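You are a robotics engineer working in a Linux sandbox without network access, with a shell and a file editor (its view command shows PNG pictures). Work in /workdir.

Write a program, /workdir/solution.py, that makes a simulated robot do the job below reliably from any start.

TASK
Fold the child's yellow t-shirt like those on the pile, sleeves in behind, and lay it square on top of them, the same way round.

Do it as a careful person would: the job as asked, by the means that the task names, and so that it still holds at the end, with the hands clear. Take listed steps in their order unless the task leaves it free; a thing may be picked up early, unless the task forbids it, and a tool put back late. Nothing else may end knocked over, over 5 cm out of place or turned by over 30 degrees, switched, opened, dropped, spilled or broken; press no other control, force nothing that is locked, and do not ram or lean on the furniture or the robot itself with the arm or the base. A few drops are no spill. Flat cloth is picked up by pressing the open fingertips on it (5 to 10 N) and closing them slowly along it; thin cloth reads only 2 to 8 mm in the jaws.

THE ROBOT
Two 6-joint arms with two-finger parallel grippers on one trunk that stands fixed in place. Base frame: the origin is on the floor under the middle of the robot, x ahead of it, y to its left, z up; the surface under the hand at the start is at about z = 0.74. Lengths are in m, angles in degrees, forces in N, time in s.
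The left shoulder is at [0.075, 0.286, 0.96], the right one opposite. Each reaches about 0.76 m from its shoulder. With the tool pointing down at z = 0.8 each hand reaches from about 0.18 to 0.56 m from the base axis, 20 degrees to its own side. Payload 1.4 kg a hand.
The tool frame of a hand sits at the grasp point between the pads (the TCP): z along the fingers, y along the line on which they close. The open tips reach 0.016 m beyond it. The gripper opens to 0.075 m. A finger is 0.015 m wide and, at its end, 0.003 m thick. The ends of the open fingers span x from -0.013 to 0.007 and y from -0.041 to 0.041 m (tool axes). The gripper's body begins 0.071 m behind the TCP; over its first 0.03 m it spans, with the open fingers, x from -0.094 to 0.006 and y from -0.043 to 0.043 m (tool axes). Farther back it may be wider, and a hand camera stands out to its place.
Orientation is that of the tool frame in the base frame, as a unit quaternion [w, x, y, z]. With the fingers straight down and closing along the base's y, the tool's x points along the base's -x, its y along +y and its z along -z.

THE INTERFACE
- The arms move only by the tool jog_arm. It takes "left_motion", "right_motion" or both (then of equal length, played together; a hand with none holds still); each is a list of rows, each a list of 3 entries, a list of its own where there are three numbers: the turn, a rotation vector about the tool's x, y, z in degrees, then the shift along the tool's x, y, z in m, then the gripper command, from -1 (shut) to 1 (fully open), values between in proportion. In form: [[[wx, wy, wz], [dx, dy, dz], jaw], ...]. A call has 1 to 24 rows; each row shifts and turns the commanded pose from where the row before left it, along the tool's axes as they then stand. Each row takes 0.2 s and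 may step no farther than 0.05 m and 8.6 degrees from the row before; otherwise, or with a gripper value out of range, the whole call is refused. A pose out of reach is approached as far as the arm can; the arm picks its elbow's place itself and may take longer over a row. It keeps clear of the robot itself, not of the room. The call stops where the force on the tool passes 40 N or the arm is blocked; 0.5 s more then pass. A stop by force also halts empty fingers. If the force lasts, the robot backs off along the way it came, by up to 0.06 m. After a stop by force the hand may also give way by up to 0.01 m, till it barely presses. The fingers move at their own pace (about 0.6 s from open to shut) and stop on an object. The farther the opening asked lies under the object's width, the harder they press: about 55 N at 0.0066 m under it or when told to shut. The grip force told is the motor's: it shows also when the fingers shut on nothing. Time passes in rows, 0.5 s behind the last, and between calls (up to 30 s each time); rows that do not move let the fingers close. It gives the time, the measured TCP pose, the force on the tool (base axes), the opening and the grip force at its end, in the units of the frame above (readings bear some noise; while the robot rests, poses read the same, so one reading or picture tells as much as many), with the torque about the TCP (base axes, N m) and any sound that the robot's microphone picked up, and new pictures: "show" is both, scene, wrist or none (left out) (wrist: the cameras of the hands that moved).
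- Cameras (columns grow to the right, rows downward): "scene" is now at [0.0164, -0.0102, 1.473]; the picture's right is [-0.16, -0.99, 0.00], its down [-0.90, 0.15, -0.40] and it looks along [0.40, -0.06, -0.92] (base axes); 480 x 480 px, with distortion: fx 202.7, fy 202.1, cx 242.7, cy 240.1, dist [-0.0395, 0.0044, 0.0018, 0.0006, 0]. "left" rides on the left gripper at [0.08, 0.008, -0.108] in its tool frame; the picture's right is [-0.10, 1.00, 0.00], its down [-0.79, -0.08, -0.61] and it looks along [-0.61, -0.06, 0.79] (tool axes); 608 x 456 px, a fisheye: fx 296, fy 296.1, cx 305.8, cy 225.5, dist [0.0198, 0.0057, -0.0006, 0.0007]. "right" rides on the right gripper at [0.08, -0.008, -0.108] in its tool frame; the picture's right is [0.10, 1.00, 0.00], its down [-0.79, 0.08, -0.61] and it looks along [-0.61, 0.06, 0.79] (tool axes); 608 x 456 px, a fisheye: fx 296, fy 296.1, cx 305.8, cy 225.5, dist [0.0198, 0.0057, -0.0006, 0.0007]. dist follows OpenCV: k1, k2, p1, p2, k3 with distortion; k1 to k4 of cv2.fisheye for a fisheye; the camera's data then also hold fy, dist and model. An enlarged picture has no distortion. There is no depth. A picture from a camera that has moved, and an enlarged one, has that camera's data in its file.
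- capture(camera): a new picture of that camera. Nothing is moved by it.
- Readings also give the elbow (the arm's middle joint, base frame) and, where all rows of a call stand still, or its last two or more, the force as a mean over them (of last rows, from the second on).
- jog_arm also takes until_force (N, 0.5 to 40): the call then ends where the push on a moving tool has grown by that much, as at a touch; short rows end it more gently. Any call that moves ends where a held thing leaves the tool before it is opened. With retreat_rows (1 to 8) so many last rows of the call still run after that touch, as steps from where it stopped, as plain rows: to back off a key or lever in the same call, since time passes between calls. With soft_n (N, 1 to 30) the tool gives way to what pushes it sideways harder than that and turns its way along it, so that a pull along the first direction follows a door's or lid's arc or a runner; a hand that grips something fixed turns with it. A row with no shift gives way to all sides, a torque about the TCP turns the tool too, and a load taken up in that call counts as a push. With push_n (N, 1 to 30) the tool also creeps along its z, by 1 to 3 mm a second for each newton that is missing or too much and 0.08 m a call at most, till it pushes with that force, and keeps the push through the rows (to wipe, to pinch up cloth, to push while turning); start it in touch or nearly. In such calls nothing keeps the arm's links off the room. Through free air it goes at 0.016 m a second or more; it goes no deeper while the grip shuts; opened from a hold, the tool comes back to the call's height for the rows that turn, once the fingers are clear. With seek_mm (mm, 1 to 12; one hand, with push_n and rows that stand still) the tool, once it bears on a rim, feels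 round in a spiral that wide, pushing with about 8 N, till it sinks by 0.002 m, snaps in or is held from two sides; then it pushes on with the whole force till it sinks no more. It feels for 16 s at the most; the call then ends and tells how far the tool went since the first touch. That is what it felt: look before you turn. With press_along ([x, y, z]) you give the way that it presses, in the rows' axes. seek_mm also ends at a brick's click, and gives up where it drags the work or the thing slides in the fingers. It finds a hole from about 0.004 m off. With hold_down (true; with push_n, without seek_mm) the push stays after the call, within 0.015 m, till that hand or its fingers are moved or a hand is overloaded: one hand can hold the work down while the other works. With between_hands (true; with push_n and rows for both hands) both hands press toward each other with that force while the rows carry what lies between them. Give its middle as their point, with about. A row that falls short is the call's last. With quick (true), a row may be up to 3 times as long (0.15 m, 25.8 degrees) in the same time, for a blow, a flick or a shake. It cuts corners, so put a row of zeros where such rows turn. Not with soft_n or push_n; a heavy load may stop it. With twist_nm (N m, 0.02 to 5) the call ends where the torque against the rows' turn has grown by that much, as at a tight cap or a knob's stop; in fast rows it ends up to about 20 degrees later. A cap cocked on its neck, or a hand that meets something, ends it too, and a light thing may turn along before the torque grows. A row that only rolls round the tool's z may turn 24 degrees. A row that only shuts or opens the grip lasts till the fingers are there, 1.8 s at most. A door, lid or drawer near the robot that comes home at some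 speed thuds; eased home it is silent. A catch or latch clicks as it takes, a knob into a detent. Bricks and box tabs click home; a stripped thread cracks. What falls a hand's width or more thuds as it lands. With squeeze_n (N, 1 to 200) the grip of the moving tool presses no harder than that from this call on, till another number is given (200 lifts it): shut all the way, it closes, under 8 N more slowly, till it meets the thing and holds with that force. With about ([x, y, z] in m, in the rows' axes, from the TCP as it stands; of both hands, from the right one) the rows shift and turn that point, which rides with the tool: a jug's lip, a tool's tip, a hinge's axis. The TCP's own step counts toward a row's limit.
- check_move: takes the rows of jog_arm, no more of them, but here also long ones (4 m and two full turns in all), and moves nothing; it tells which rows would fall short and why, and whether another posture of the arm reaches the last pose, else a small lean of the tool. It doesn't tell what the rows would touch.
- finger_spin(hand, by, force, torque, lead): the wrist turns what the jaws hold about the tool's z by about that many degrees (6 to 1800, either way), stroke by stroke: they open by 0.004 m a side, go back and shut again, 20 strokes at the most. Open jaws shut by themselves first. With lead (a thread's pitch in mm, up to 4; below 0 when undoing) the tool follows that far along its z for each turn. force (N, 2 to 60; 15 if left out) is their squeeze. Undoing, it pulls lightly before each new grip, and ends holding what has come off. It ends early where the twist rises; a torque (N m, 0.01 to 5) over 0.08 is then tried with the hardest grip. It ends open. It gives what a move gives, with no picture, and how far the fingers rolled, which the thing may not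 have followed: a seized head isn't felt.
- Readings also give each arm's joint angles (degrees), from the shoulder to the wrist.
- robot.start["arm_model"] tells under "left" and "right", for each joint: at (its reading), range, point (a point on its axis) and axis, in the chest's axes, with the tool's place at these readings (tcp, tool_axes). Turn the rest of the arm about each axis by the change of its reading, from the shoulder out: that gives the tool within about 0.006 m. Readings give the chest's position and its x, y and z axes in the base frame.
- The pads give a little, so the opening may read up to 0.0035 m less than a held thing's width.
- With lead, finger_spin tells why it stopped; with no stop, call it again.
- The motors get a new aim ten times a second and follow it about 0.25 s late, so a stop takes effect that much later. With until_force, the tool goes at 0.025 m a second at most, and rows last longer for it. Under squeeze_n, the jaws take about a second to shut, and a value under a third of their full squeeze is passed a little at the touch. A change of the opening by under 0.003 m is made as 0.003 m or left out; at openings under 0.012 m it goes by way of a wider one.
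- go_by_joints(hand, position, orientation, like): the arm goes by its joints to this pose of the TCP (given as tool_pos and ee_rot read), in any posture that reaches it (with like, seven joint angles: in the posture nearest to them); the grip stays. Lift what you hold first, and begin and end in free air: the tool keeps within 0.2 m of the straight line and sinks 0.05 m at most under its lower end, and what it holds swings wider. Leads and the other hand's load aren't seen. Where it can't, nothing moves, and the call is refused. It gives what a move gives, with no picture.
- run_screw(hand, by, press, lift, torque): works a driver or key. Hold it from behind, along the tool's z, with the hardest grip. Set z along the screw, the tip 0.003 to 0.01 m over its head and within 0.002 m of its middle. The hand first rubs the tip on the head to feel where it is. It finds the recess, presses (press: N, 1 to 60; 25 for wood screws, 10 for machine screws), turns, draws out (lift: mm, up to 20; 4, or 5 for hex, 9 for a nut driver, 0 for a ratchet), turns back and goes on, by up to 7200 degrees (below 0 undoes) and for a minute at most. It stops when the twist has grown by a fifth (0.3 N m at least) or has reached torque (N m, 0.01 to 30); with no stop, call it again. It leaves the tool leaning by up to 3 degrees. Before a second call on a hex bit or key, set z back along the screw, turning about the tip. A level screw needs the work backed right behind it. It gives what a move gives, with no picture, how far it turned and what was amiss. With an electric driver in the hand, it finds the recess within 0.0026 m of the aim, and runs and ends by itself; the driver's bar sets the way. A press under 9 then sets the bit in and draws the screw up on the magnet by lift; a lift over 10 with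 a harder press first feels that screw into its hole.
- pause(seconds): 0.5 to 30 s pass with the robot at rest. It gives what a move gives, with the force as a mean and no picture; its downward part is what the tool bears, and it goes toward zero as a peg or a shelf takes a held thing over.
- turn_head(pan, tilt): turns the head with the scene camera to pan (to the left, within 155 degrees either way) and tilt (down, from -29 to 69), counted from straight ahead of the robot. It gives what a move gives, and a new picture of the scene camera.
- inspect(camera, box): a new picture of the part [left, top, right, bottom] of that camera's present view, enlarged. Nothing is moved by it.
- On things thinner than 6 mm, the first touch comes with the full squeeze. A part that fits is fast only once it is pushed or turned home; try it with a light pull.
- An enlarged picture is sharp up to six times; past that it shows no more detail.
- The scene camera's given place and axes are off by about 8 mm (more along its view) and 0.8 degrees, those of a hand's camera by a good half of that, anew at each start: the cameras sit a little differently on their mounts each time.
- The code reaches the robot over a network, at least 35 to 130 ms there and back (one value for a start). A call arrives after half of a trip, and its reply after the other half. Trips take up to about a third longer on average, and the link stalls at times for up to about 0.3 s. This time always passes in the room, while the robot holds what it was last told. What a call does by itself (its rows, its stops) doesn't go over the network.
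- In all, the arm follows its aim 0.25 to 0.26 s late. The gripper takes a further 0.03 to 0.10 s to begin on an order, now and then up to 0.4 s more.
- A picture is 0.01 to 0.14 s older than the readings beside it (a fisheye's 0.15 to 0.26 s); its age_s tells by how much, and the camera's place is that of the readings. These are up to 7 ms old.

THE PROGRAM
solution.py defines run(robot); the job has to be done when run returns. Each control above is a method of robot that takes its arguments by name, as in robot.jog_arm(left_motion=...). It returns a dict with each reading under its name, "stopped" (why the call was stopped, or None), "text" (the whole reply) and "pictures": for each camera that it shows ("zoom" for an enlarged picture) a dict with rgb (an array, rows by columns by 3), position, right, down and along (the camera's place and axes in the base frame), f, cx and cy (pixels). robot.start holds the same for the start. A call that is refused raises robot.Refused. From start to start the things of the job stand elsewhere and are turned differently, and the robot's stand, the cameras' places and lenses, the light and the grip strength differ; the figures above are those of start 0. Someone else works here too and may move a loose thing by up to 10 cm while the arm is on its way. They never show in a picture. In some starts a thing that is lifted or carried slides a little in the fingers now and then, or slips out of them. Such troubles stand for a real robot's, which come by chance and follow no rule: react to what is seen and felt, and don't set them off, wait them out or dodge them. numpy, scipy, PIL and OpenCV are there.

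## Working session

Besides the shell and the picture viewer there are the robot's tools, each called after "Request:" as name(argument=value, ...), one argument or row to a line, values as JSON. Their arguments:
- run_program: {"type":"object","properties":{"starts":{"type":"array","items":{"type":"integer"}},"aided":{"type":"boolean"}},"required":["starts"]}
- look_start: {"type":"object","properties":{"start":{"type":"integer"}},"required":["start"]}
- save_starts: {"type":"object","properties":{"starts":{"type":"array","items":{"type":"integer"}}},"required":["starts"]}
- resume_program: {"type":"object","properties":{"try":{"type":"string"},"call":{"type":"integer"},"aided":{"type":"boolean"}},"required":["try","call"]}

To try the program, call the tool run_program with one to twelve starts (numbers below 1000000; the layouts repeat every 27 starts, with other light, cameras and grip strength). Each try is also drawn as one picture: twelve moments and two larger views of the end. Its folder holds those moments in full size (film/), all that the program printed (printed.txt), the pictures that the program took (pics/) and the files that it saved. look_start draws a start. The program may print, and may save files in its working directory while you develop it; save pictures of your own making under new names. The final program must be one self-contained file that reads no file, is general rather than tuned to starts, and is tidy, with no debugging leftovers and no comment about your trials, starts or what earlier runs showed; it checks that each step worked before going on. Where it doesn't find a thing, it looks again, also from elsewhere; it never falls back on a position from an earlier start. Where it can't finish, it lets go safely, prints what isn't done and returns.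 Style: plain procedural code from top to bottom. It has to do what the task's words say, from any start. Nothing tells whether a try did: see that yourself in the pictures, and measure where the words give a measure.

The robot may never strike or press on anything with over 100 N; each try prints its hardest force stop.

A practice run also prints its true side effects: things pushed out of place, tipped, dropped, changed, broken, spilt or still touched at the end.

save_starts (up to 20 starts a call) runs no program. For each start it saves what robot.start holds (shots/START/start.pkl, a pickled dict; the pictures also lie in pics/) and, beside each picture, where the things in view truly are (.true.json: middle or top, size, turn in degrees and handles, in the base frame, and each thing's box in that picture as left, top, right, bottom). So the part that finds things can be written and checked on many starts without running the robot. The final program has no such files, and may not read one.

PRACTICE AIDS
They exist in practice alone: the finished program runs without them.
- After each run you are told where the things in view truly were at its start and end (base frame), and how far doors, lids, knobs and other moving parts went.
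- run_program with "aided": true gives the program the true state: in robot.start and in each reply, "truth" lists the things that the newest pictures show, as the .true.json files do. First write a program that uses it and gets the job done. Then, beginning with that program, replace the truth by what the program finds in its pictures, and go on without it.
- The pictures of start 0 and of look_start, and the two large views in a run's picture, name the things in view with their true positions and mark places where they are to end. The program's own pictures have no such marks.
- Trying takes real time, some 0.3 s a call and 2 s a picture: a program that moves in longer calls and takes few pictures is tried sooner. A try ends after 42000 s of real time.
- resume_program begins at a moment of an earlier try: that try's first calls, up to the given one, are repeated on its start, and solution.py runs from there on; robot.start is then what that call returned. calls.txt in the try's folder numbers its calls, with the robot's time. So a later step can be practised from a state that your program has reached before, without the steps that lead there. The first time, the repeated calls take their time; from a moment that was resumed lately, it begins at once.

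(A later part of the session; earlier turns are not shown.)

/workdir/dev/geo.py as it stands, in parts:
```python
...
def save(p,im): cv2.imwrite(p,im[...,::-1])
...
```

```bash
cd /workdir; python3 - <<'E'
from PIL import Image
d='runs/039_start428/pics/'
fs=['083_zoom','092_right','094_right','095_right','101_zoom','092_left','094_left','095_left']
W=Image.new('RGB',(480*4,360*2))
for i,f in enumerate(fs):
    im=Image.open(d+f+'.png'); im.thumbnail((480,360)); W.paste(im,(480*(i%4),360*(i//4)))
W.save('/tmp/a.png')
E
```

```text
(no output)
```

View /tmp/a.png

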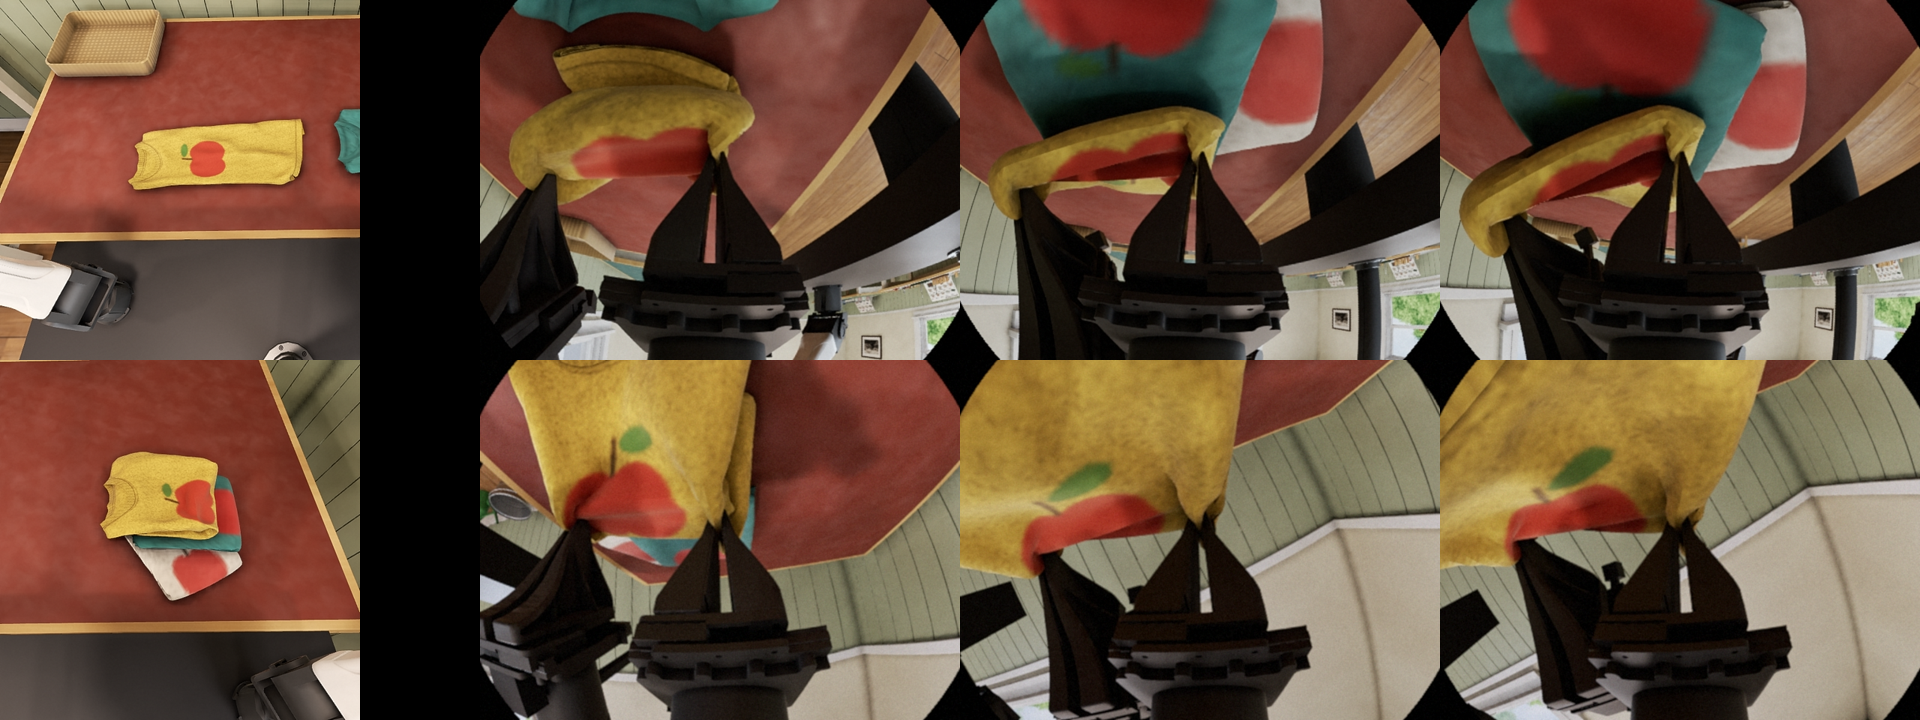

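```bash
cd /workdir; sed -n '/> find_pile/,/shifts_over_pile/p' runs/039_start428/log.txt | grep -v "stand_aside\|l p=\|pause" | sed 's/STOP=.*/STOP/' | cut -c1-150 | paste - - | sed 's/jog_arm push_pile<slide_pile<bring_pile//; s/real=[0-9]*//' | tr -s ' \t' ' ' | cut -c1-220 | head -30; python3 - <<'E'
from PIL import Image
import glob,os
d='runs/039_start428/pics/'
fs=[d+f+'.png' for f in ['037_zoom','041_right','054_zoom','069_zoom']]
for n in (425,406):
    b=[f for f in sorted(glob.glob(f'runs/039_start{n}/pics/*_right.png')) if os.path.exists(f.replace('right','left'))][-2:]; fs+=b
W=Image.new('RGB',(480*4,360*2))
for i,f in enumerate(fs):
    im=Image.open(f); im.thumbnail((480,360)); W.paste(im,(480*(i%4),360*(i//4)))
W.save('/tmp/a.png')
E
```

```text
 > find_pile {'place': [0.382, -0.274, 10.036], 'length': 0.232, 'width': 0.195} #29 inspect look<slide_pile<bring_pile t=None 
#30 jog_arm reach_over<push_pile<slide_pile t=73.8 r p=[ 0.338 -0.2 0.884] e=[22. 19. 4.] rot=[ 5. -5. -3.] F=[-2.7, -1.0, -1.0] w=0.0
 r p=[ 0.338 -0.2 0.884] F=[-0.8, -0.5, -0.6] q=[25.3, 32.3, 0.0, 89.8, 81.8, 84.9, -79.7] rot=[0.164, 0.77, -0.602, -0.133] #32 capture hand_error<hand_error<error_over_pile t=None 
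 > hand_error ('right', 'ok', (array([ 12., -30., 8.]), array([-1. , 1.4, -1.6]), array([0.89, 0. ]))) #33 t=77.2 
 r p=[ 0.265 -0.134 0.788] e=[-28. -16. 13.] rot=[-3. 5. 1.] F=[-2.4, -1.3, 0.0] w=0.0 #34 t=80.4 
 r p=[ 0.292 -0.118 0.753] e=[-1. 1. 1.] rot=[ 0. 0. -0.] F=[-1.8, -1.2, 1.1] w=0.0 #35 t=82.1 
 r p=[ 0.295 -0.144 0.759] e=[-2. -1. -2.] rot=[-0. 0. -1.] F=[1.9, 1.8, -1.5] w=0.0 #36 t=84.9 
 r p=[ 0.29 -0.195 0.762] e=[-2. 1. 1.] rot=[ 0. 0. -1.] F=[0.8, 1.3, -0.5] w=0.0 #37 t=88.1 
 r p=[ 0.29 -0.262 0.764] e=[-3. -3. 3.] rot=[-1. 1. -0.] F=[0.5, 3.9, 3.5] w=0.0 #38 t=89.2 
 r p=[ 0.292 -0.275 0.764] e=[-4. -2. 3.] rot=[-1. 1. -0.] F=[-0.6, 5.6, 8.5] w=0.0 #39 t=90.5 
 r p=[ 0.304 -0.256 0.861] e=[ 14. 0. -13.] rot=[ 2. -5. 2.] F=[0.1, -0.9, -0.2] w=0.0 > push_pile ('made', 'r(4,-38)@270/-6/7.1+0t+0')
 r p=[ 0.224 -0.478 0.982] e=[-3. 0. 6.] rot=[-1. 1. -1.] F=[-1.7, 1.2, -1.5] w=0.0 r p=[ 0.148 -0.604 1.011] e=[ 2. -6. 0.] rot=[-1. 0. 1.] F=[-0.8, 0.5, -0.9] w=0.0
#42 inspect look<search<look_at_pile t=None > find_pile {'place': [0.421, -0.33, 47.709], 'length': 0.236, 'width': 0.194}
 > look_at_pile (array([ 0.421, -0.33 , 47.709]), 'err n,t,deg', array([-0., 11.]), np.float64(4.9)) #43 jog_arm reach_over<push_pile<slide_pile t=102.2 
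 r p=[ 0.388 -0.418 0.886] e=[-3. 6. 3.] rot=[1. 1. 1.] F=[1.8, -1.1, 0.5] w=75.0 r p=[ 0.389 -0.418 0.886] F=[0.6, -0.6, -0.2] q=[-29.2, 19.8, 0.0, 103.9, 57.4, 85.3, 93.9] rot=[-0.03, 0.878, 0.476, 0.029]
#45 capture hand_error<hand_error<error_over_pile t=None > hand_error ('right', 'ok', (array([33., -1., 8.]), array([3.5, 4.1, 0.3]), array([0.9, 0. ])))
#46 t=105.6 r p=[ 0.309 -0.47 0.779] e=[-1. 4. 1.] rot=[ 1. 0. -1.] F=[0.6, 0.0, 0.5] w=75.0
#47 t=107.6 STOP r p=[ 0.312 -0.473 0.763] e=[2. 1. 8.] rot=[ 0. -0. 0.] F=[0.0, -1.6, 2.4] w=75.0
#48 t=109.3 r p=[ 0.327 -0.456 0.77 ] e=[ 0. -1. -1.] rot=[-1. -0. 1.] F=[0.6, -1.2, -0.9] w=75.0
#49 t=112.8 r p=[ 0.394 -0.423 0.771] e=[ 3. -1. 0.] rot=[-0. -1. -1.] F=[-1.9, 1.2, -0.3] w=75.0
#50 t=116.6 r p=[ 0.453 -0.368 0.77 ] e=[ 0. 1. -0.] rot=[ 0. -0. -0.] F=[-1.8, 0.2, 0.4] w=75.0
#51 t=117.6 r p=[ 0.459 -0.361 0.771] e=[-1. -2. 0.] rot=[ 0. -0. 0.] F=[-2.1, 0.8, 0.2] w=75.0
#52 t=119.0 r p=[ 0.461 -0.385 0.876] e=[ 4. 1. -5.] rot=[-0. -0. 0.] F=[0.4, 0.0, -0.7] w=75.0
 > push_pile ('made', 'rw(4,-0)@0/-6/9.9+0t+0') r p=[ 0.155 -0.614 1.006] e=[ 5. -14. 6.] rot=[-2. -0. -0.] F=[0.9, -2.0, 0.1] w=75.0
#54 inspect look<search<look_at_pile t=None > find_pile {'place': [0.442, -0.246, 91.405], 'length': 0.234, 'width': 0.194}
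 > look_at_pile (array([ 0.442, -0.246, 91.405]), 'err n,t,deg', array([-7., 16.]), np.float64(4.0)) #55 jog_arm reach_over<shifts_over_pile<fold_onto_pile t=127.5 
```

View /tmp/a.png

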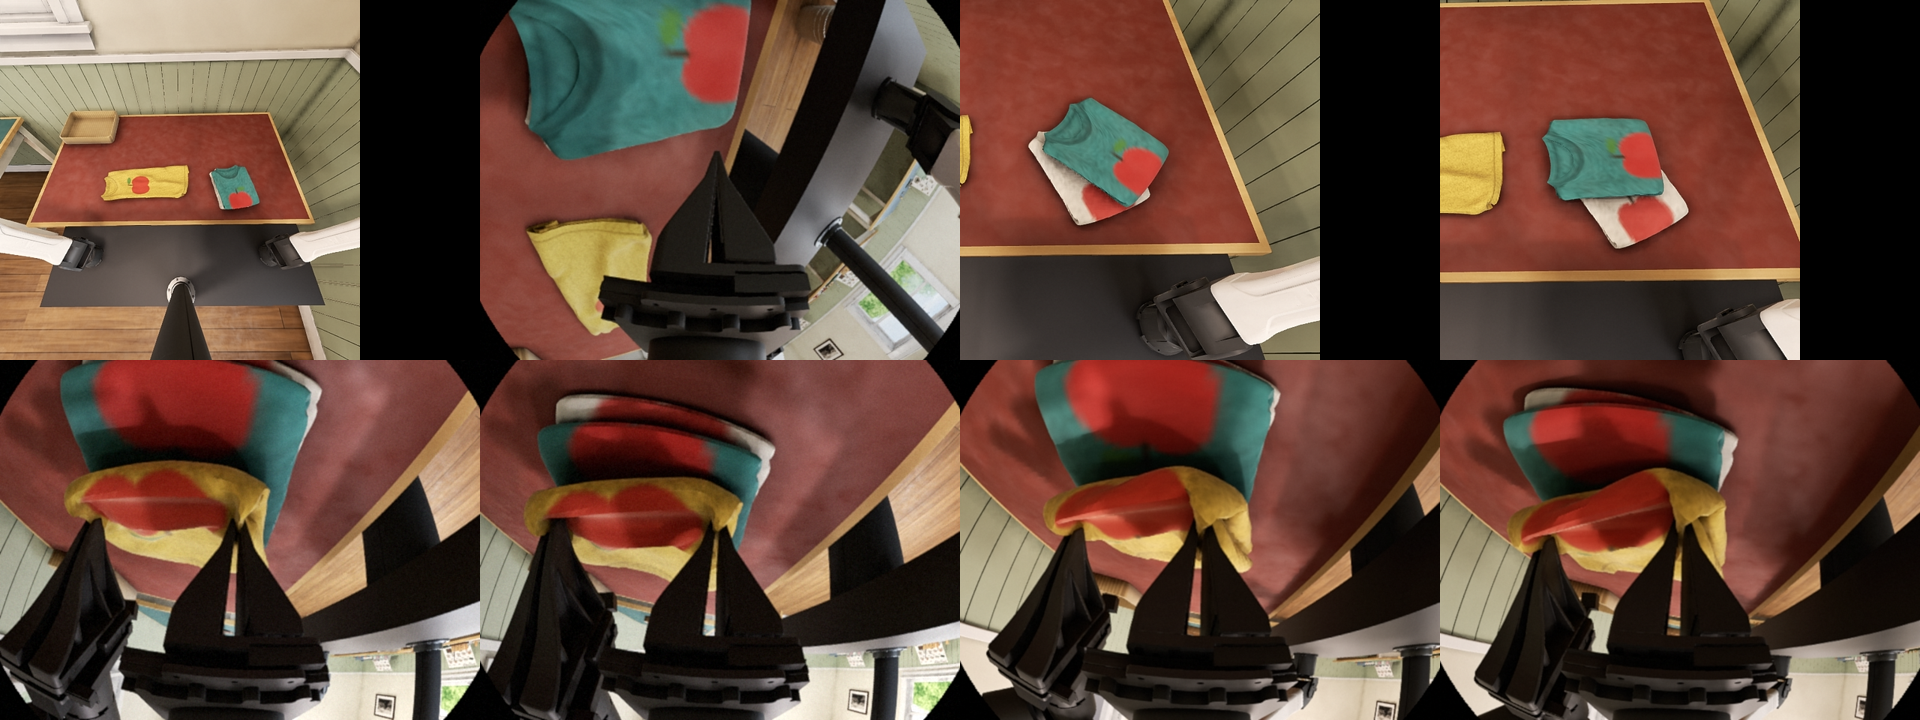

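```bash
cd /workdir; wc -l dev/main.py; sed -n 1,330p dev/main.py
```

```text
944 dev/main.py
"""Fold the yellow t-shirt like those on the pile and lay it on top of them.

1. The shirt is lifted along one side-fold line and laid down crosswise with a
   reversal, which puts both sleeves behind and leaves a strip, face up.
2. The pile stands beyond the left arm's reach, so it is slid in line with the
   strip, its collar end just below the strip's hem.
3. The strip is taken at its middle and drawn low over its own hem onto the
   pile, which halves it with the collar on top.
4. The pile is slid back to where it stood.

Headings are in degrees from the base's x; a garment's heading runs from its hem
to its collar. A place on the table is a pair (xy, heading).
"""
import cv2
import numpy as np
from scipy.ndimage import gaussian_filter, map_coordinates
from scipy.optimize import least_squares
from scipy.spatial.transform import Rotation

HANDS = ("left", "right")
SIDE = {"left": 1, "right": -1}
UP = np.array([0.0, 0.0, 1.0])
TIP = np.array([-0.003, 0.0, 0.016])  # middle of the fingertips, tool frame
EYE = np.array([0.08, 0.0, -0.108])   # the hand's camera, tool frame
BODY = np.array([[x, y, -0.071] for x in (-0.094, 0.006) for y in (-0.043, 0.043)])
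FULL = 0.075                          # widest opening
TABLE = 0.742                         # height of cloth lying flat
PILE_TOP = 0.782
STAND = 0.2                           # a low hand keeps ahead of this x, clear of the robot's stand
GYRATION = 0.089                      # radius at which the table's friction holds the pile
LANE = 85.0                           # heading of the strip
BOTH_LAYERS = 0.0027                  # least opening with front and back in the jaws
EMPTY = 0.0008

# Half of the shirt's pattern: distance from the hem, distance from the middle.
PATTERN = np.array([[0, .1665], [.257, .1665], [.249, .203], [.343, .259], [.408, .150],
                    [.438, .068], [.452, .054], [.440, .035], [.436, 0]])

# Grid on which pictures are laid out as seen from above.
CELL = 0.002
CORNER = np.array([0.05, -0.86])
GRID = np.stack(np.mgrid[:480, :860], -1) * CELL + CORNER

# Places of the pile (x, y, heading) over which its pushes are planned.
PLACES = np.stack(np.mgrid[0.27:0.63:0.006, -0.70:0.0:0.015, -55:135:5], -1)
PLACE_STEP = PLACES[1, 1, 1] - PLACES[0, 0, 0]
SPOTS = GRID[:350:5, :500:5]  # where the fingers may touch it
HOPELESS = 30.0  # a cost, counted in pushes

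now = {}  # the latest readings, and the opening last asked of each hand
T = dict(vn=0.086, vf=0.088, uf=0.39, more=-0.021, back=0.206, hrev=0.167, lead=0.03, top=0.36, gap=0.065, inside=0.008, w=0.05,
         h=0.10, h1=0.09, bias=0.02, short=0.045, hend=0.028, level=1.0, push=8, tilt=25, hover=0.008, apart=0.008, rel=0.025, touch=6,
         ul=[(10, 16, 0), (4, 10, 0.7)], uu=[(4, 4, 0), (-15, -15, 0.15), (14, 18, 0.5)], lane=0.40, scat=(1, 1.6), half=0.003, guard=12)


class Unfinished(Exception):
    """A step of the job could not be done."""


# ---------------------------------------------------------------- geometry

def axes(heading):
    """Unit vectors along a heading and to the left of it."""
    c, s = np.cos(np.radians(heading)), np.sin(np.radians(heading))
    return np.array([c, s]), np.array([-s, c])


def bearing(vector):
    return np.degrees(np.arctan2(vector[1], vector[0]))


def wrap(angle, period=360):
    return (angle + period / 2) % period - period / 2


def at(xy, z):
    return np.array([xy[0], xy[1], z])


def tipped(tilt, toward):
    """Rotation that leans downward fingers by tilt toward a heading."""
    return Rotation.from_rotvec(-np.radians(tilt) * at(axes(toward)[1], 0)).as_matrix()


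def swung(yaw):
    return Rotation.from_euler("z", yaw, degrees=True).as_matrix()


def aim(yaw, tilt=0, toward=None):
    """Fingers down, closing across yaw, then leaned (toward yaw unless told)."""
    return tipped(tilt, yaw if toward is None else toward) @ swung(yaw) @ np.diag([-1.0, 1.0, -1.0])


def shoulder(hand):
    return np.array([0.06, 0.3 * SIDE[hand], 0.96])


def in_reach(hand, position, turn, most_roll=114):
    """Whether the arm gets to each position with room left in every joint, clear of table and stand."""
    eye, fingers = position + turn @ EYE, turn[:, 2]
    clear = eye[..., 2] > np.where(eye[..., 0] < STAND, 0.876, TABLE + 0.032)
    clear &= position[..., 2] + (BODY @ turn[2]).min() > TABLE + 0.016
    upper, fore, cuff = 0.264, 0.252, 0.074
    x, y, z = np.moveaxis(position + turn @ [-0.044, 0, -0.166] - shoulder(hand), -1, 0)
    r = np.hypot(x, y)
    out, across = np.stack([x / r, y / r, 0 * r], -1), np.stack([-y / r, x / r, 0 * r], -1)
    pitch = np.arctan2(out @ fingers, -fingers[2])
    r, z = r - 0.02 - cuff * np.sin(pitch), z + cuff * np.cos(pitch)
    span = np.clip(np.hypot(r, z), 0.15, 0.503)
    lift = np.arctan2(r, z) - np.arccos((upper**2 + span**2 - fore**2) / (2 * upper * span))
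    elbow = np.pi + 0.24 - np.arccos((upper**2 + fore**2 - span**2) / (2 * upper * fore))
    unrolled = -np.cos(pitch)[..., None] * out - np.sin(pitch)[..., None] * UP
    roll = np.arctan2(unrolled @ turn[:, 1], unrolled @ turn[:, 0])
    joints = np.stack([lift, elbow, np.pi - pitch - lift - elbow, np.arcsin(across @ fingers), roll], -1)
    return clear & (span == np.hypot(r, z)) & np.all(np.abs(np.degrees(joints)) < [112, 171, 84, 84, most_roll], -1)


def reaching(hand, position, turn, opening, toward=None, most=75):
    """The pose, its fingers leaned as little as the arm needs to get there, and as nearly
    toward a heading as that allows. Where no lean helps, the arm will go as far as it can."""
    outward = bearing(position - shoulder(hand))
    aside = 0 if toward is None else wrap(toward - outward)
    for share, limit in ((1, 30), (0.7, 30), (0.4, 30), (0, most))[3 * (toward is None):]:
        for tilt in sorted(range(-20, limit), key=abs):
            leaned = tipped(tilt, outward + share * aside) @ turn
            if in_reach(hand, position, leaned):
                return position, leaned, opening
    return position, turn, opening


def pinching(hand, spots, yaw, tilt):
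    """The first of the spots that the hand reaches with both fingertips level, as (xy, yaw, tilt),
    its fingers as nearly as asked. Leaned farther, the camera would touch the table."""
    options = [(swing, lean) for swing in range(-30, 71, 5) for lean in range(-15, 44, 2)]
    options.sort(key=lambda option: 0.7 * abs(option[0]) + abs(option[1] - tilt))
    for xy in spots:
        for swing, lean in options:
            turn = aim(yaw + swing, lean)
            if in_reach(hand, at(xy, TABLE) - turn @ TIP, turn):
                return xy, yaw + swing, lean
    raise Unfinished(f"the {hand} arm can't reach the cloth at {np.round(spots[0], 2)}")


def tips_at(hand, point, turn, opening, **limits):
    """Like reaching, with the middle of the fingertips at the point."""
    turn = reaching(hand, point - turn @ TIP, turn, opening, **limits)[1]
    return point - turn @ TIP, turn, opening


# ---------------------------------------------------------------- moving

def pose(hand):
    w, x, y, z = now[hand + "_ee_rot"]
    return np.array(now[hand + "_tool_pos"]), Rotation.from_quat([x, y, z, w]).as_matrix()


def jog(robot, rows, **options):
    """Play rows for one or both hands. False if they were stopped or fell short."""
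    count = len(next(iter(rows.values())))
    for first in range(0, count, 24):
        part = {hand + "_motion": rows[hand][first:first + 24] for hand in rows}
        now.update(robot.jog_arm(**part, **options))
        for hand in rows:
            now[hand + "_asked"] = (part[hand + "_motion"][-1][2] + 1) * FULL / 2
        if now["stopped"] or "out of reach" in now["text"]:
            return False
    return True


def row(opening, turn=(0, 0, 0), shift=(0, 0, 0)):
    return [[float(a) for a in turn], [float(a) for a in shift], float(2 * opening / FULL - 1)]


def fingertips(hand):
    position, turn = pose(hand)
    return position + turn @ TIP


def rows_through(keys, step, start=None):
    """Rows that go straight from key to key, each {hand: (position, turn, opening)}."""
    last = {hand: start[hand][:2] if start else pose(hand) for hand in keys[0]}
    rows = {hand: [] for hand in keys[0]}
    for key in keys:
        turns = {hand: Rotation.from_matrix(last[hand][1].T @ key[hand][1]) for hand in rows}
        count = 1 + int(max(max(np.linalg.norm(key[hand][0] - last[hand][0]) / step,
                                np.degrees(turns[hand].magnitude()) / 8) for hand in rows))
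        for hand in rows:
            position, turn = last[hand]
            bit = turns[hand].as_rotvec() / count
            for _ in range(count):
                rows[hand].append(row(key[hand][2], np.degrees(bit), turn.T @ (key[hand][0] - position) / count))
                turn = turn @ Rotation.from_rotvec(bit).as_matrix()
            last[hand] = key[hand][:2]
    return rows


def try_move(robot, *keys, step=0.045, **options):
    """Go through the keys, and on to the next one where a row falls short. True if it arrived."""
    for _ in range(4):
        ran = jog(robot, rows_through(keys, step), **options)
        if now["stopped"]:
            return False
        gaps = [max(np.linalg.norm(pose(hand)[0] - key[hand][0]) for hand in key) for key in keys]
        if ran or gaps[-1] < 0.02:
            return gaps[-1] < 0.05
        keys = keys[min(int(np.argmin(gaps)) + 1, len(keys) - 1):]
    return False


def move(robot, *keys, **options):
    if not try_move(robot, *keys, **options):
        raise Unfinished(f"a move ended short ({now['stopped'] or 'no way there'})")


def set_jaws(robot, hands, opening):
    jog(robot, {hand: [row(opening)] * 2 for hand in hands})


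def reach_over(robot, above):
    """From where the hands are parked, by way of a high pose with the wrists unrolled."""
    halfway = {}
    for hand, (position, _, opening) in above.items():
        outward = (position - shoulder(hand))[:2]
        halfway[hand] = reaching(hand, at(position[:2] - 0.4 * outward + [0.1, 0], 0.95), aim(bearing(outward)), opening)
    move(robot, halfway, above, step=0.049)
    now.update(robot.pause(seconds=0.5))


def stand_aside(robot):
    """Raise both hands and park them out of the scene camera's view of the table."""
    raised, parked = {}, {}
    for hand in HANDS:
        side, opening = SIDE[hand], now[hand + "_asked"]
        parked[hand] = np.array([0.15, 0.60 * side, 1.0]), aim(70 * side), opening
        position = pose(hand)[0]
        if np.linalg.norm(position - parked[hand][0]) > 0.15:
            xy = np.clip(position[:2] + [0, 0.1 * side], [0.3, -0.58], [0.45, 0.58])
            raised[hand] = reaching(hand, at(xy, 0.95), aim(bearing(xy - shoulder(hand)[:2])), opening)
        else:
            raised[hand] = parked[hand]
    if not try_move(robot, raised, parked, step=0.049):
        for hand, (position, turn, _) in parked.items():
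            orientation = np.roll(Rotation.from_matrix(turn).as_quat(), 1)
            now.update(robot.go_by_joints(hand=hand, position=position.tolist(), orientation=orientation.tolist()))


# ---------------------------------------------------------------- seeing

def lens(camera):
    matrix = [[camera["f"], 0, camera["cx"]], [0, camera.get("fy", camera["f"]), camera["cy"]], [0, 0, 1]]
    basis = np.array([camera["right"], camera["down"], camera["along"]])
    return np.array(matrix, float), np.array(camera.get("dist", np.zeros(5)), float), basis


def pixels_of(camera, points):
    """Where points lie in a scene picture, its slight distortion aside."""
    matrix, _, basis = lens(camera)
    seen = (points - camera["position"]) @ basis.T @ matrix.T
    return seen[..., :2] / np.maximum(seen[..., 2:], 1e-6)


def rays_of(camera, pixels):
    matrix, dist, basis = lens(camera)
    undistort = cv2.fisheye.undistortPoints if camera.get("model") == "fisheye" else cv2.undistortPoints
    flat = undistort(pixels.astype(float).reshape(-1, 1, 2), matrix, dist).reshape(-1, 2)
    rays = np.c_[flat, np.ones(len(flat))] @ basis
    return rays / np.linalg.norm(rays, axis=1, keepdims=True)


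def meet(origin, rays, z):
    """Where rays meet the level z."""
    return origin[:2] + rays[:, :2] * ((z - origin[2]) / np.minimum(rays[:, 2:], -1e-3))


def colours(camera):
    """Masks of the picture, by hues taken against that of the red table top."""
    level = np.log(cv2.GaussianBlur(camera["rgb"], (0, 0), 0.8) + 4.0)
    green, blue = level[..., 1] - level[..., 0], level[..., 2] - level[..., 1]
    lit = level.max(-1) > np.log(35)
    table = lit & (green > -1.0) & (green < -0.48) & (blue > -0.36)
    if table.sum() > 2000:
        green, blue = green - np.median(green[table]), blue - np.median(blue[table])
    else:
        green, blue = green + 0.66, blue + 0.2
    yellow = lit & (green > 0.27) & (green < 0.75)
    yellow &= cv2.dilate((yellow & (blue < 0.6 * green - 0.62)).astype(np.uint8), np.ones((3, 3))) > 0  # not wood
    teal = lit & (green > 0.9) & (blue > -0.05)
    either = cv2.morphologyEx((yellow | teal).astype(np.uint8), cv2.MORPH_CLOSE, np.ones((7, 7))) > 0
    return {"yellow": yellow, "teal": teal, "either": either, "red": lit & (green < 0.2) & (blue > -0.25)}


def from_above(camera, mask, z):
    """The mask laid on the grid, as if all it shows were at the level z."""
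    pixels = pixels_of(camera, np.dstack([GRID, np.full(GRID.shape[:2], z)])).astype(np.float32)
    return cv2.remap(mask.astype(np.float32), pixels, None, cv2.INTER_LINEAR) > 0.5


def largest(mask, hull=False):
    """The largest patch of a mask, without thin strays and with its holes filled."""
    solid = cv2.morphologyEx(mask.astype(np.uint8), cv2.MORPH_OPEN, np.ones((3, 3)))
    outlines = cv2.findContours(solid, cv2.RETR_EXTERNAL, cv2.CHAIN_APPROX_NONE)[0]
    patch = np.zeros_like(solid)
    if outlines:
        outline = max(outlines, key=cv2.contourArea)
        cv2.drawContours(patch, [cv2.convexHull(outline) if hull else outline], 0, 1, -1)
    return patch > 0


def distances(mask):
    """Distance of each grid cell from the mask's edge, below zero inside."""
    inside, outside = (cv2.distanceTransform(m.astype(np.uint8), cv2.DIST_L2, 0) for m in (mask, ~mask))
    return np.where(mask, 0.5 - inside, outside - 0.5) * CELL


def distance_at(field, xy):
    return map_coordinates(field, np.moveaxis((xy - CORNER) / CELL, -1, 0), order=1, mode="nearest")


def edge_rays(camera, colour):
    """Rays through the edges of a colour. On the shirt, which fingers may hide, only those next to red."""
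    masks = colours(camera)
    cloth = cv2.morphologyEx(masks[colour].astype(np.uint8), cv2.MORPH_OPEN, np.ones((5, 5)))
    _, labels, patches, _ = cv2.connectedComponentsWithStats(cloth)
    areas = np.r_[0, patches[1:, cv2.CC_STAT_AREA]]
    cloth = (areas > 0.2 * areas.max())[labels].astype(np.uint8)
    rim = cloth > cv2.erode(cloth, np.ones((3, 3)))
    if colour == "yellow":
        rim &= cv2.dilate(masks["red"].astype(np.uint8), np.ones((7, 7))) > 0
    pixels = np.argwhere(rim)[:, ::-1]
    if len(pixels) < 100:
```

```bash
cd /workdir; sed -n 330,640p dev/main.py
```

```text
    if len(pixels) < 100:
        return np.zeros((0, 3))
    rays = rays_of(camera, pixels[::1 + len(pixels) // 700])
    return rays[rays[:, 2] < -0.25]


def pattern_mask(hem, heading):
    outline = hem + np.vstack([PATTERN, PATTERN[-2::-1] * [1, -1]]) @ np.array(axes(heading))
    cells = np.round((outline - CORNER)[:, ::-1] / CELL * 16).astype(np.int32)
    return cv2.fillPoly(np.zeros(GRID.shape[:2], np.uint8), [cells], 1, shift=4) > 0


def find_shirt(camera):
    """The open shirt, by fitting its pattern to the outline in the picture."""
    masks = colours(camera)
    patch = largest(from_above(camera, masks["yellow"], TABLE))
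    if patch.sum() * CELL**2 < 0.1:
        return None
    points = meet(np.array(camera["position"]), edge_rays(camera, "yellow"), TABLE)
    points = points[np.abs(distance_at(distances(patch), points)) < 0.008]
    anchor = np.array([0.3, 0.0])
    field = distances(pattern_mask(anchor, 0))

    def misfit(place):
        return distance_at(field, anchor + (points - place[:2]) @ np.array(axes(place[2])).T)

    fits = [least_squares(misfit, [*(GRID[patch].mean(0) - PATTERN[:, 0].max() / 2 * axes(heading)[0]), heading],
                          loss="soft_l1", f_scale=0.003, x_scale=[0.01, 0.01, 2]) for heading in range(-60, 61, 30)]
    best = min(fits, key=lambda fit: fit.cost)
    if np.percentile(np.abs(best.fun), 80) > 0.012:
        return None
    hem, heading = best.x[:2], best.x[2]
    motif = patch & from_above(camera, masks["red"], TABLE)
    return {"hem": hem, "heading": heading,
            "colour": "yellow", "edges": distances(pattern_mask(hem, heading) & ~motif), "levels": [TABLE]}


def find_strip(camera):
    """The shirt with its sides folded in: its middle line, ends and width."""
    masks, top = colours(camera), TABLE + 0.006
    patch = largest(from_above(camera, masks["yellow"], top))
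    points = GRID[patch]
    if len(points) * CELL**2 < 0.05:
        return None
    middle = points.mean(0)
    heading = LANE + wrap(bearing(np.linalg.svd(points - middle, full_matrices=False)[2][0]) - LANE, 180)
    along, across = np.array(axes(heading)) @ (points - middle).T
    stations = np.linspace(along.min() + 0.03, along.max() - 0.06, 9)
    sides = np.array([np.percentile(across[np.abs(along - s) < 0.01], [1, 99]) for s in stations])
    slope, offset = np.polyfit(stations, sides.mean(1), 1)
    middle, heading = middle + offset * axes(heading)[1], heading + np.degrees(slope)
    along = (points - middle) @ axes(heading)[0]
    hem, length = middle + np.percentile(along, 1) * axes(heading)[0], np.ptp(np.percentile(along, [1, 99.9]))
    motif = patch & from_above(camera, masks["red"], top)
    return {"hem": hem, "heading": heading, "length": length, "widths": np.ptp(sides, axis=1),
            "points": points, "colour": "yellow", "edges": distances(patch & ~motif), "levels": [TABLE, top]}


def footprint(camera, colour, top):
    """Place and size of a folded shirt. The red motif lies at its folded end."""
    masks = colours(camera)
    labels = cv2.connectedComponents(masks[colour].astype(np.uint8))[1]
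    mask = labels == 1 + np.bincount(labels[largest(masks["red"], hull=True)], minlength=2)[1:].argmax()
    cloth = from_above(camera, mask, top)
    patch = largest(cloth, hull=True) & largest(from_above(camera, mask, top - 0.014), hull=True)
    points = GRID[patch]
    if not 0.03 < len(points) * CELL**2 < 0.075:
        return None
    dx, dy = np.gradient(cv2.GaussianBlur(patch.astype(float), (0, 0), 3))
    square = np.angle(np.sum((dx + 1j * dy)**4), deg=True) / 4
    to_collar = bearing(GRID[patch & cloth].mean(0) - points.mean(0))
    heading = wrap(to_collar + wrap(square - to_collar, 90))
    frame = np.array(axes(heading))
    low, high = np.percentile(points @ frame.T, [0.5, 99.5], axis=0)
    length, width = high - low + 0.021  # the rounded edges lie outside the flat top
    return {"place": np.r_[(low + high) / 2 @ frame, heading], "length": length, "width": width,
            "colour": colour, "edges": distances(from_above(camera, mask, top - 0.008)), "levels": [top - 0.008]}


def find_pile(camera):
    return footprint(camera, "teal", PILE_TOP)


def find_loaded_pile(camera):
    return footprint(camera, "either", PILE_TOP + 0.008)


def find_packet(camera):
    """The points that the yellow shirt covers on top of the pile."""
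    points = GRID[largest(from_above(camera, colours(camera)["yellow"], PILE_TOP + 0.013), hull=True)]
    return {"points": points} if len(points) * CELL**2 > 0.025 else None


def find_table(camera):
    """Distances from the edge of the table top."""
    return distances(from_above(camera, largest(colours(camera)["red"], hull=True), TABLE))


def look(robot, middle=(0.45, -0.1), radius=0.72):
    """An enlarged scene picture of a stretch of the table."""
    corners = [at(np.add(middle, (dx, dy)), TABLE) for dx in (-0.3, 0.3) for dy in (-radius, radius)]
    pixels = pixels_of(now["scene"], np.array(corners))
    half = min(np.ptp(pixels, axis=0).max() / 2, 239)
    centre = np.clip((pixels.min(0) + pixels.max(0)) / 2, half, 479 - half)
    box = [int(a) for a in (*(centre - half), *(centre + half))]
    return robot.inspect(camera="scene", box=box)["pictures"]["zoom"]


def turn_head(robot, pan, tilt):
    now.update(robot.turn_head(pan=pan, tilt=tilt))
    now["scene"] = now["pictures"]["scene"]


def search(robot, finder, name, *near):
    """Look where the thing should be, then over the whole table from three sides."""
    found = finder(look(robot, *near))
    if found is None:
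        for pan, tilt in ((-25, 52), (25, 52), (0, 60)):
            turn_head(robot, pan, tilt)
            found = finder(look(robot)) or found
    if found is None:
        raise Unfinished(f"the {name} can't be made out")
    return found


def hand_error(robot, hand, garment):
    """How far the hand truly lies from its reading (shift, turn), judged by the garment's
    edges in its own camera. None if they aren't where the scene camera saw them."""
    camera = robot.capture(camera=hand)["pictures"][hand]
    tool, origin, rays = pose(hand)[0], np.array(camera["position"]), edge_rays(camera, garment["colour"])

    def misfit(error, rays):
        turn = Rotation.from_rotvec(error[3:])
        eye, turned = tool + error[:3] + turn.apply(origin - tool), turn.apply(rays)
        gaps = [distance_at(garment["edges"], meet(eye, turned, z)) for z in garment["levels"]]
        return np.min(gaps, 0) * np.abs(rays[:, 2])**1.5 * 1000

    def fit(error):
        usual, near = np.array([0.012, 0.012, 0.006, 0.05, 0.05, 0.05]), rays
        for gate, scale in ((30, 4), (10, 1.5), (4, 1)):
            near = rays[np.abs(misfit(error, rays)) < gate]
            if len(near) < 80:
                return 0, error
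            error = least_squares(lambda e: np.r_[misfit(e, near), np.tile(e / usual, len(near) // 12)], error,
                                  loss="soft_l1", f_scale=scale, x_scale=usual).x
        return np.mean(np.abs(misfit(error, rays)) < 3), error

    if len(rays) < 80:
        return None
    matched, error = max((fit(np.array([0, y, 0, 0, 0, 0.0])) for y in (0, -0.035, 0.035)), key=lambda result: result[0])
    now["fit"] = hand, error, matched, 0
    if matched < 0.5 or np.linalg.norm(error[:3]) > 0.08 or np.linalg.norm(error[3:]) > 0.25:
        return None
    return error[:2], Rotation.from_rotvec(error[3:]).as_matrix()


def error_over_pile(robot, hand, pile):
    """Like hand_error, and kept for later."""
    error = hand_error(robot, hand, pile)
    if error:
        now[hand + "_errors"].append((error[0], bearing(error[1][:, 0])))
    return error


def usual_error(hand):
    """The mean of the hand's errors over the pile, in place and heading."""
    shifts, yaws = zip(*now[hand + "_errors"] or [(np.zeros(2), 0)])
    return np.mean(shifts, 0), swung(np.mean(yaws))


# ---------------------------------------------------------------- cloth

def pinch(robot, grips, opening, rolls, inward):
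    """Press the open fingertips on the cloth and close them, till both its layers are held. rolls are the
    sideways leans that bring each hand's fingertips truly level. At an edge, each new try goes farther inward."""
    for attempt in range(4):
        high, low = {}, {}
        for hand, (xy, yaw, tilt) in grips.items():
            level = tipped(np.clip(rolls[hand], -7, 7), yaw + 90) @ aim(yaw, tilt)
            xy = xy - attempt * inward * axes(yaw)[1]
            high[hand], low[hand] = ((at(xy, TABLE + above) - level @ TIP, level, opening) for above in (0.035, 0.012))
        if attempt:
            move(robot, high)
        move(robot, high, low, step=0.03)
        before = {hand: pose(hand) for hand in grips}
        down = -np.mean([turn[2] for _, turn in before.values()], axis=0)
        rows = [row(w) for w in [opening] * 5 + list(np.linspace(opening, 0, 4))]
        if not jog(robot, dict.fromkeys(grips, rows), push_n=T['push'] + min(attempt, 2), press_along=down.tolist()):
            set_jaws(robot, grips, 0)
        least = BOTH_LAYERS if attempt < 3 else EMPTY
        grips = {hand: grips[hand] for hand in grips if not least <= now[hand + "_grip_width"] < 0.015}
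        if not grips:
            return
        set_jaws(robot, grips, opening)
        if not inward:
            opening = min(opening + 0.008, FULL)
            for hand in grips:  # a hand is drawn toward the finger that bears harder: raise that one
                rolls[hand] += np.clip((pose(hand)[0] - before[hand][0]) @ before[hand][1][:, 1] * 400, -4, 4)
    raise Unfinished("the fingers get no hold of the cloth")


def take(robot, garment, wanted, likely=None, inward=0.0):
    """Take hold as wanted, {hand: (spots, yaw, tilt)}. Gives {hand: (true xy, yaw, the hand's shift from its
    reading)}, or None if the garment isn't where it was seen and no shift is likely."""
    grips = {hand: pinching(hand, *wanted[hand]) for hand in wanted}
    reach_over(robot, {hand: tips_at(hand, at(xy, TABLE + 0.08), aim(yaw, tilt), T['w'])
                       for hand, (xy, yaw, tilt) in grips.items()})
    rolls, held = {}, {}
    for hand, (spots, yaw, tilt) in wanted.items():
        shift, skew = hand_error(robot, hand, garment) or (likely, np.eye(3))
        if shift is None:
            return None
        xy, yaw, _ = grips[hand] = pinching(hand, [xy - shift for xy in spots], yaw, tilt)
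        rolls[hand] = -T['level'] * np.degrees(np.arcsin(skew[2, :2] @ axes(yaw)[1]))
        held[hand] = xy + shift, yaw, shift
    pinch(robot, grips, T['w'], rolls, inward)
    return held


def carry_cloth(robot, *keys, step, **options):
    """Move the cloth with both hands. Gives how much nearer together they should keep, if it pulls hard."""
    move(robot, *keys, step=step, **options)
    if min(now[hand + "_grip_width"] for hand in HANDS) < EMPTY:
        raise Unfinished("the shirt slipped out of the fingers")
    between = pose("left")[0] - pose("right")[0]
    span, asked = np.linalg.norm(between), np.linalg.norm(keys[-1]["left"][0] - keys[-1]["right"][0])
    pull = np.subtract(now["right_force"], now["left_force"]) @ between / span / 2
    return max(asked - span + 0.002 * pull, 0) if pull > 2.5 else 0


def take_fold_line(robot):
    """Take the open shirt at both ends of its left fold line. Gives the shirt and the holds."""
    for _ in range(3):
        shirt = search(robot, find_shirt, "open yellow shirt")
        heading, (along, across) = shirt["heading"], axes(shirt["heading"])
        near = [shirt["hem"] + (0.035 + 0.005 * i) * along + T['vn'] * across for i in range(4)]
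        far = [shirt["hem"] + (T['uf'] - 0.01 * i) * along + T['vf'] * across for i in range(7)]
        held = take(robot, shirt, {"right": (near, heading, 0)})
        if held:
            # The right wrist leans out of the left arm's way.
            position = pose("right")[0] + at(0.015 * along - 0.015 * across, 0.04)
            move(robot, {"right": reaching("right", position, aim(held["right"][1], 30, 90), 0)}, step=0.03)
            return shirt, held | take(robot, shirt, {"left": (far, heading, 33)}, likely=held["right"][2])
        stand_aside(robot)
    raise Unfinished("the shirt isn't where it was seen")


def fold_sleeves(robot):
    """Lift the shirt by its left fold line and lay it crosswise as a strip, sleeves behind."""
    shirt, held = take_fold_line(robot)
    span = np.linalg.norm(held["left"][0] - held["right"][0]) + 0.004
    swing = {hand: held[hand][1] - shirt["heading"] for hand in HANDS}
    lane, lane_left = axes(LANE)
    leftward = np.clip((held["left"][2] - held["right"][2])[1] / 2, -0.005, 0.02)  # shares out the reach that errors cost
    end = np.array([max(T['lane'], shirt["hem"][0] + 0.075), 0.027 + leftward]) + T['vn'] * lane_left

    def hold(xy, heading, height, tilt=20, extra=0.0, opening=0.0):
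        along, across = axes(heading)
        return {"right": reaching("right", at(xy, TABLE + height), aim(heading + swing["right"]), opening),
                "left": reaching("left", at(xy + span * along - extra * across, TABLE + height + extra),
                                 aim(heading + swing["left"], tilt), opening)}

    def over_lane(out, height, extra=0.0, opening=0.0):
        return hold(end - out * lane_left, LANE, height, extra=extra, opening=opening)

    top, turning, out, extra, lead = T['top'], T['hrev'], T['back'], T['more'], T['lead']
    heading = shirt["heading"] + 17
    start = held["left"][0] - (span + 0.03) * axes(heading)[0]
    span -= carry_cloth(robot, hold(start, heading, 0.10, 33), hold(np.array([0.25, start[1] / 2 - 0.04]), 25, 0.2, 33),
                        hold(np.array([0.26, -0.08]), 35, 0.31, 33), hold(np.array([0.27, -0.09]), 50, 0.35, 30),
                        hold(np.array([0.29, -0.04]), 70, top, 25), over_lane(-lead, top), step=0.035)
    # Going out lays down the lower sleeve; coming back covers it and turns the other one under.
    span -= carry_cloth(robot, *[over_lane((out + lead) * s - lead, top + (turning - top) * s, extra * s)
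                                 for s in (1 / 3, 2 / 3, 1)], step=0.033)
    carry_cloth(robot, *[over_lane(out + (0.02 - out) * s, turning + (0.035 - turning) * s, extra * (1 - s))
                         for s in (1 / 3, 2 / 3, 1)], over_lane(0, 0.028), step=0.03)
    set_jaws(robot, HANDS, 0.03)
    move(robot, over_lane(-0.02, 0.045, opening=0.03), over_lane(-0.025, 0.12, opening=0.03))
    stand_aside(robot)


def look_at_strip(robot):
    return search(robot, find_strip, "shirt with its sleeves folded in", (0.4, 0.2), 0.36)


def shifts_over_pile(robot, pile):
    """How far each hand truly lies from its reading when it is over the pile's folded end."""
    heading, (along, across) = pile["place"][2], axes(pile["place"][2])
    views = {"right": (-0.10 * along + 0.07 * across, aim(heading, T['tilt'])),
             "left": (-0.04 * along - 0.06 * across, aim(heading - 205))}
    shifts = {}
    for hand, (xy, turn) in views.items():
        reach_over(robot, {hand: tips_at(hand, at(pile["place"][:2] + xy, PILE_TOP + 0.10), turn, T['w'])})
        shifts[hand] = (error_over_pile(robot, hand, pile) or usual_error(hand))[0]
        stand_aside(robot)
    return shifts


def take_middle(robot):
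    """Take the strip by both edges halfway along it. Gives the strip and the holds."""
    likely = None
    for _ in range(3):
        strip = look_at_strip(robot)
        heading, (along, across) = strip["heading"], axes(strip["heading"])
        middle = strip["hem"] + (strip["length"] / 2 + T['bias']) * along
        band = strip["points"][np.abs((strip["points"] - middle) @ along) < 0.012] - middle
        low, high = np.percentile(band @ across, [1, 99])
        held = take(robot, strip, {"left": ([middle + (low + T['inside']) * across], heading - 180, T['tilt']),
                                   "right": ([middle + (high - T['inside']) * across - 0.005 * i * along for i in range(6)], heading, T['tilt'])}, likely=likely, inward=0.009)
        if held:
            return strip, held
```

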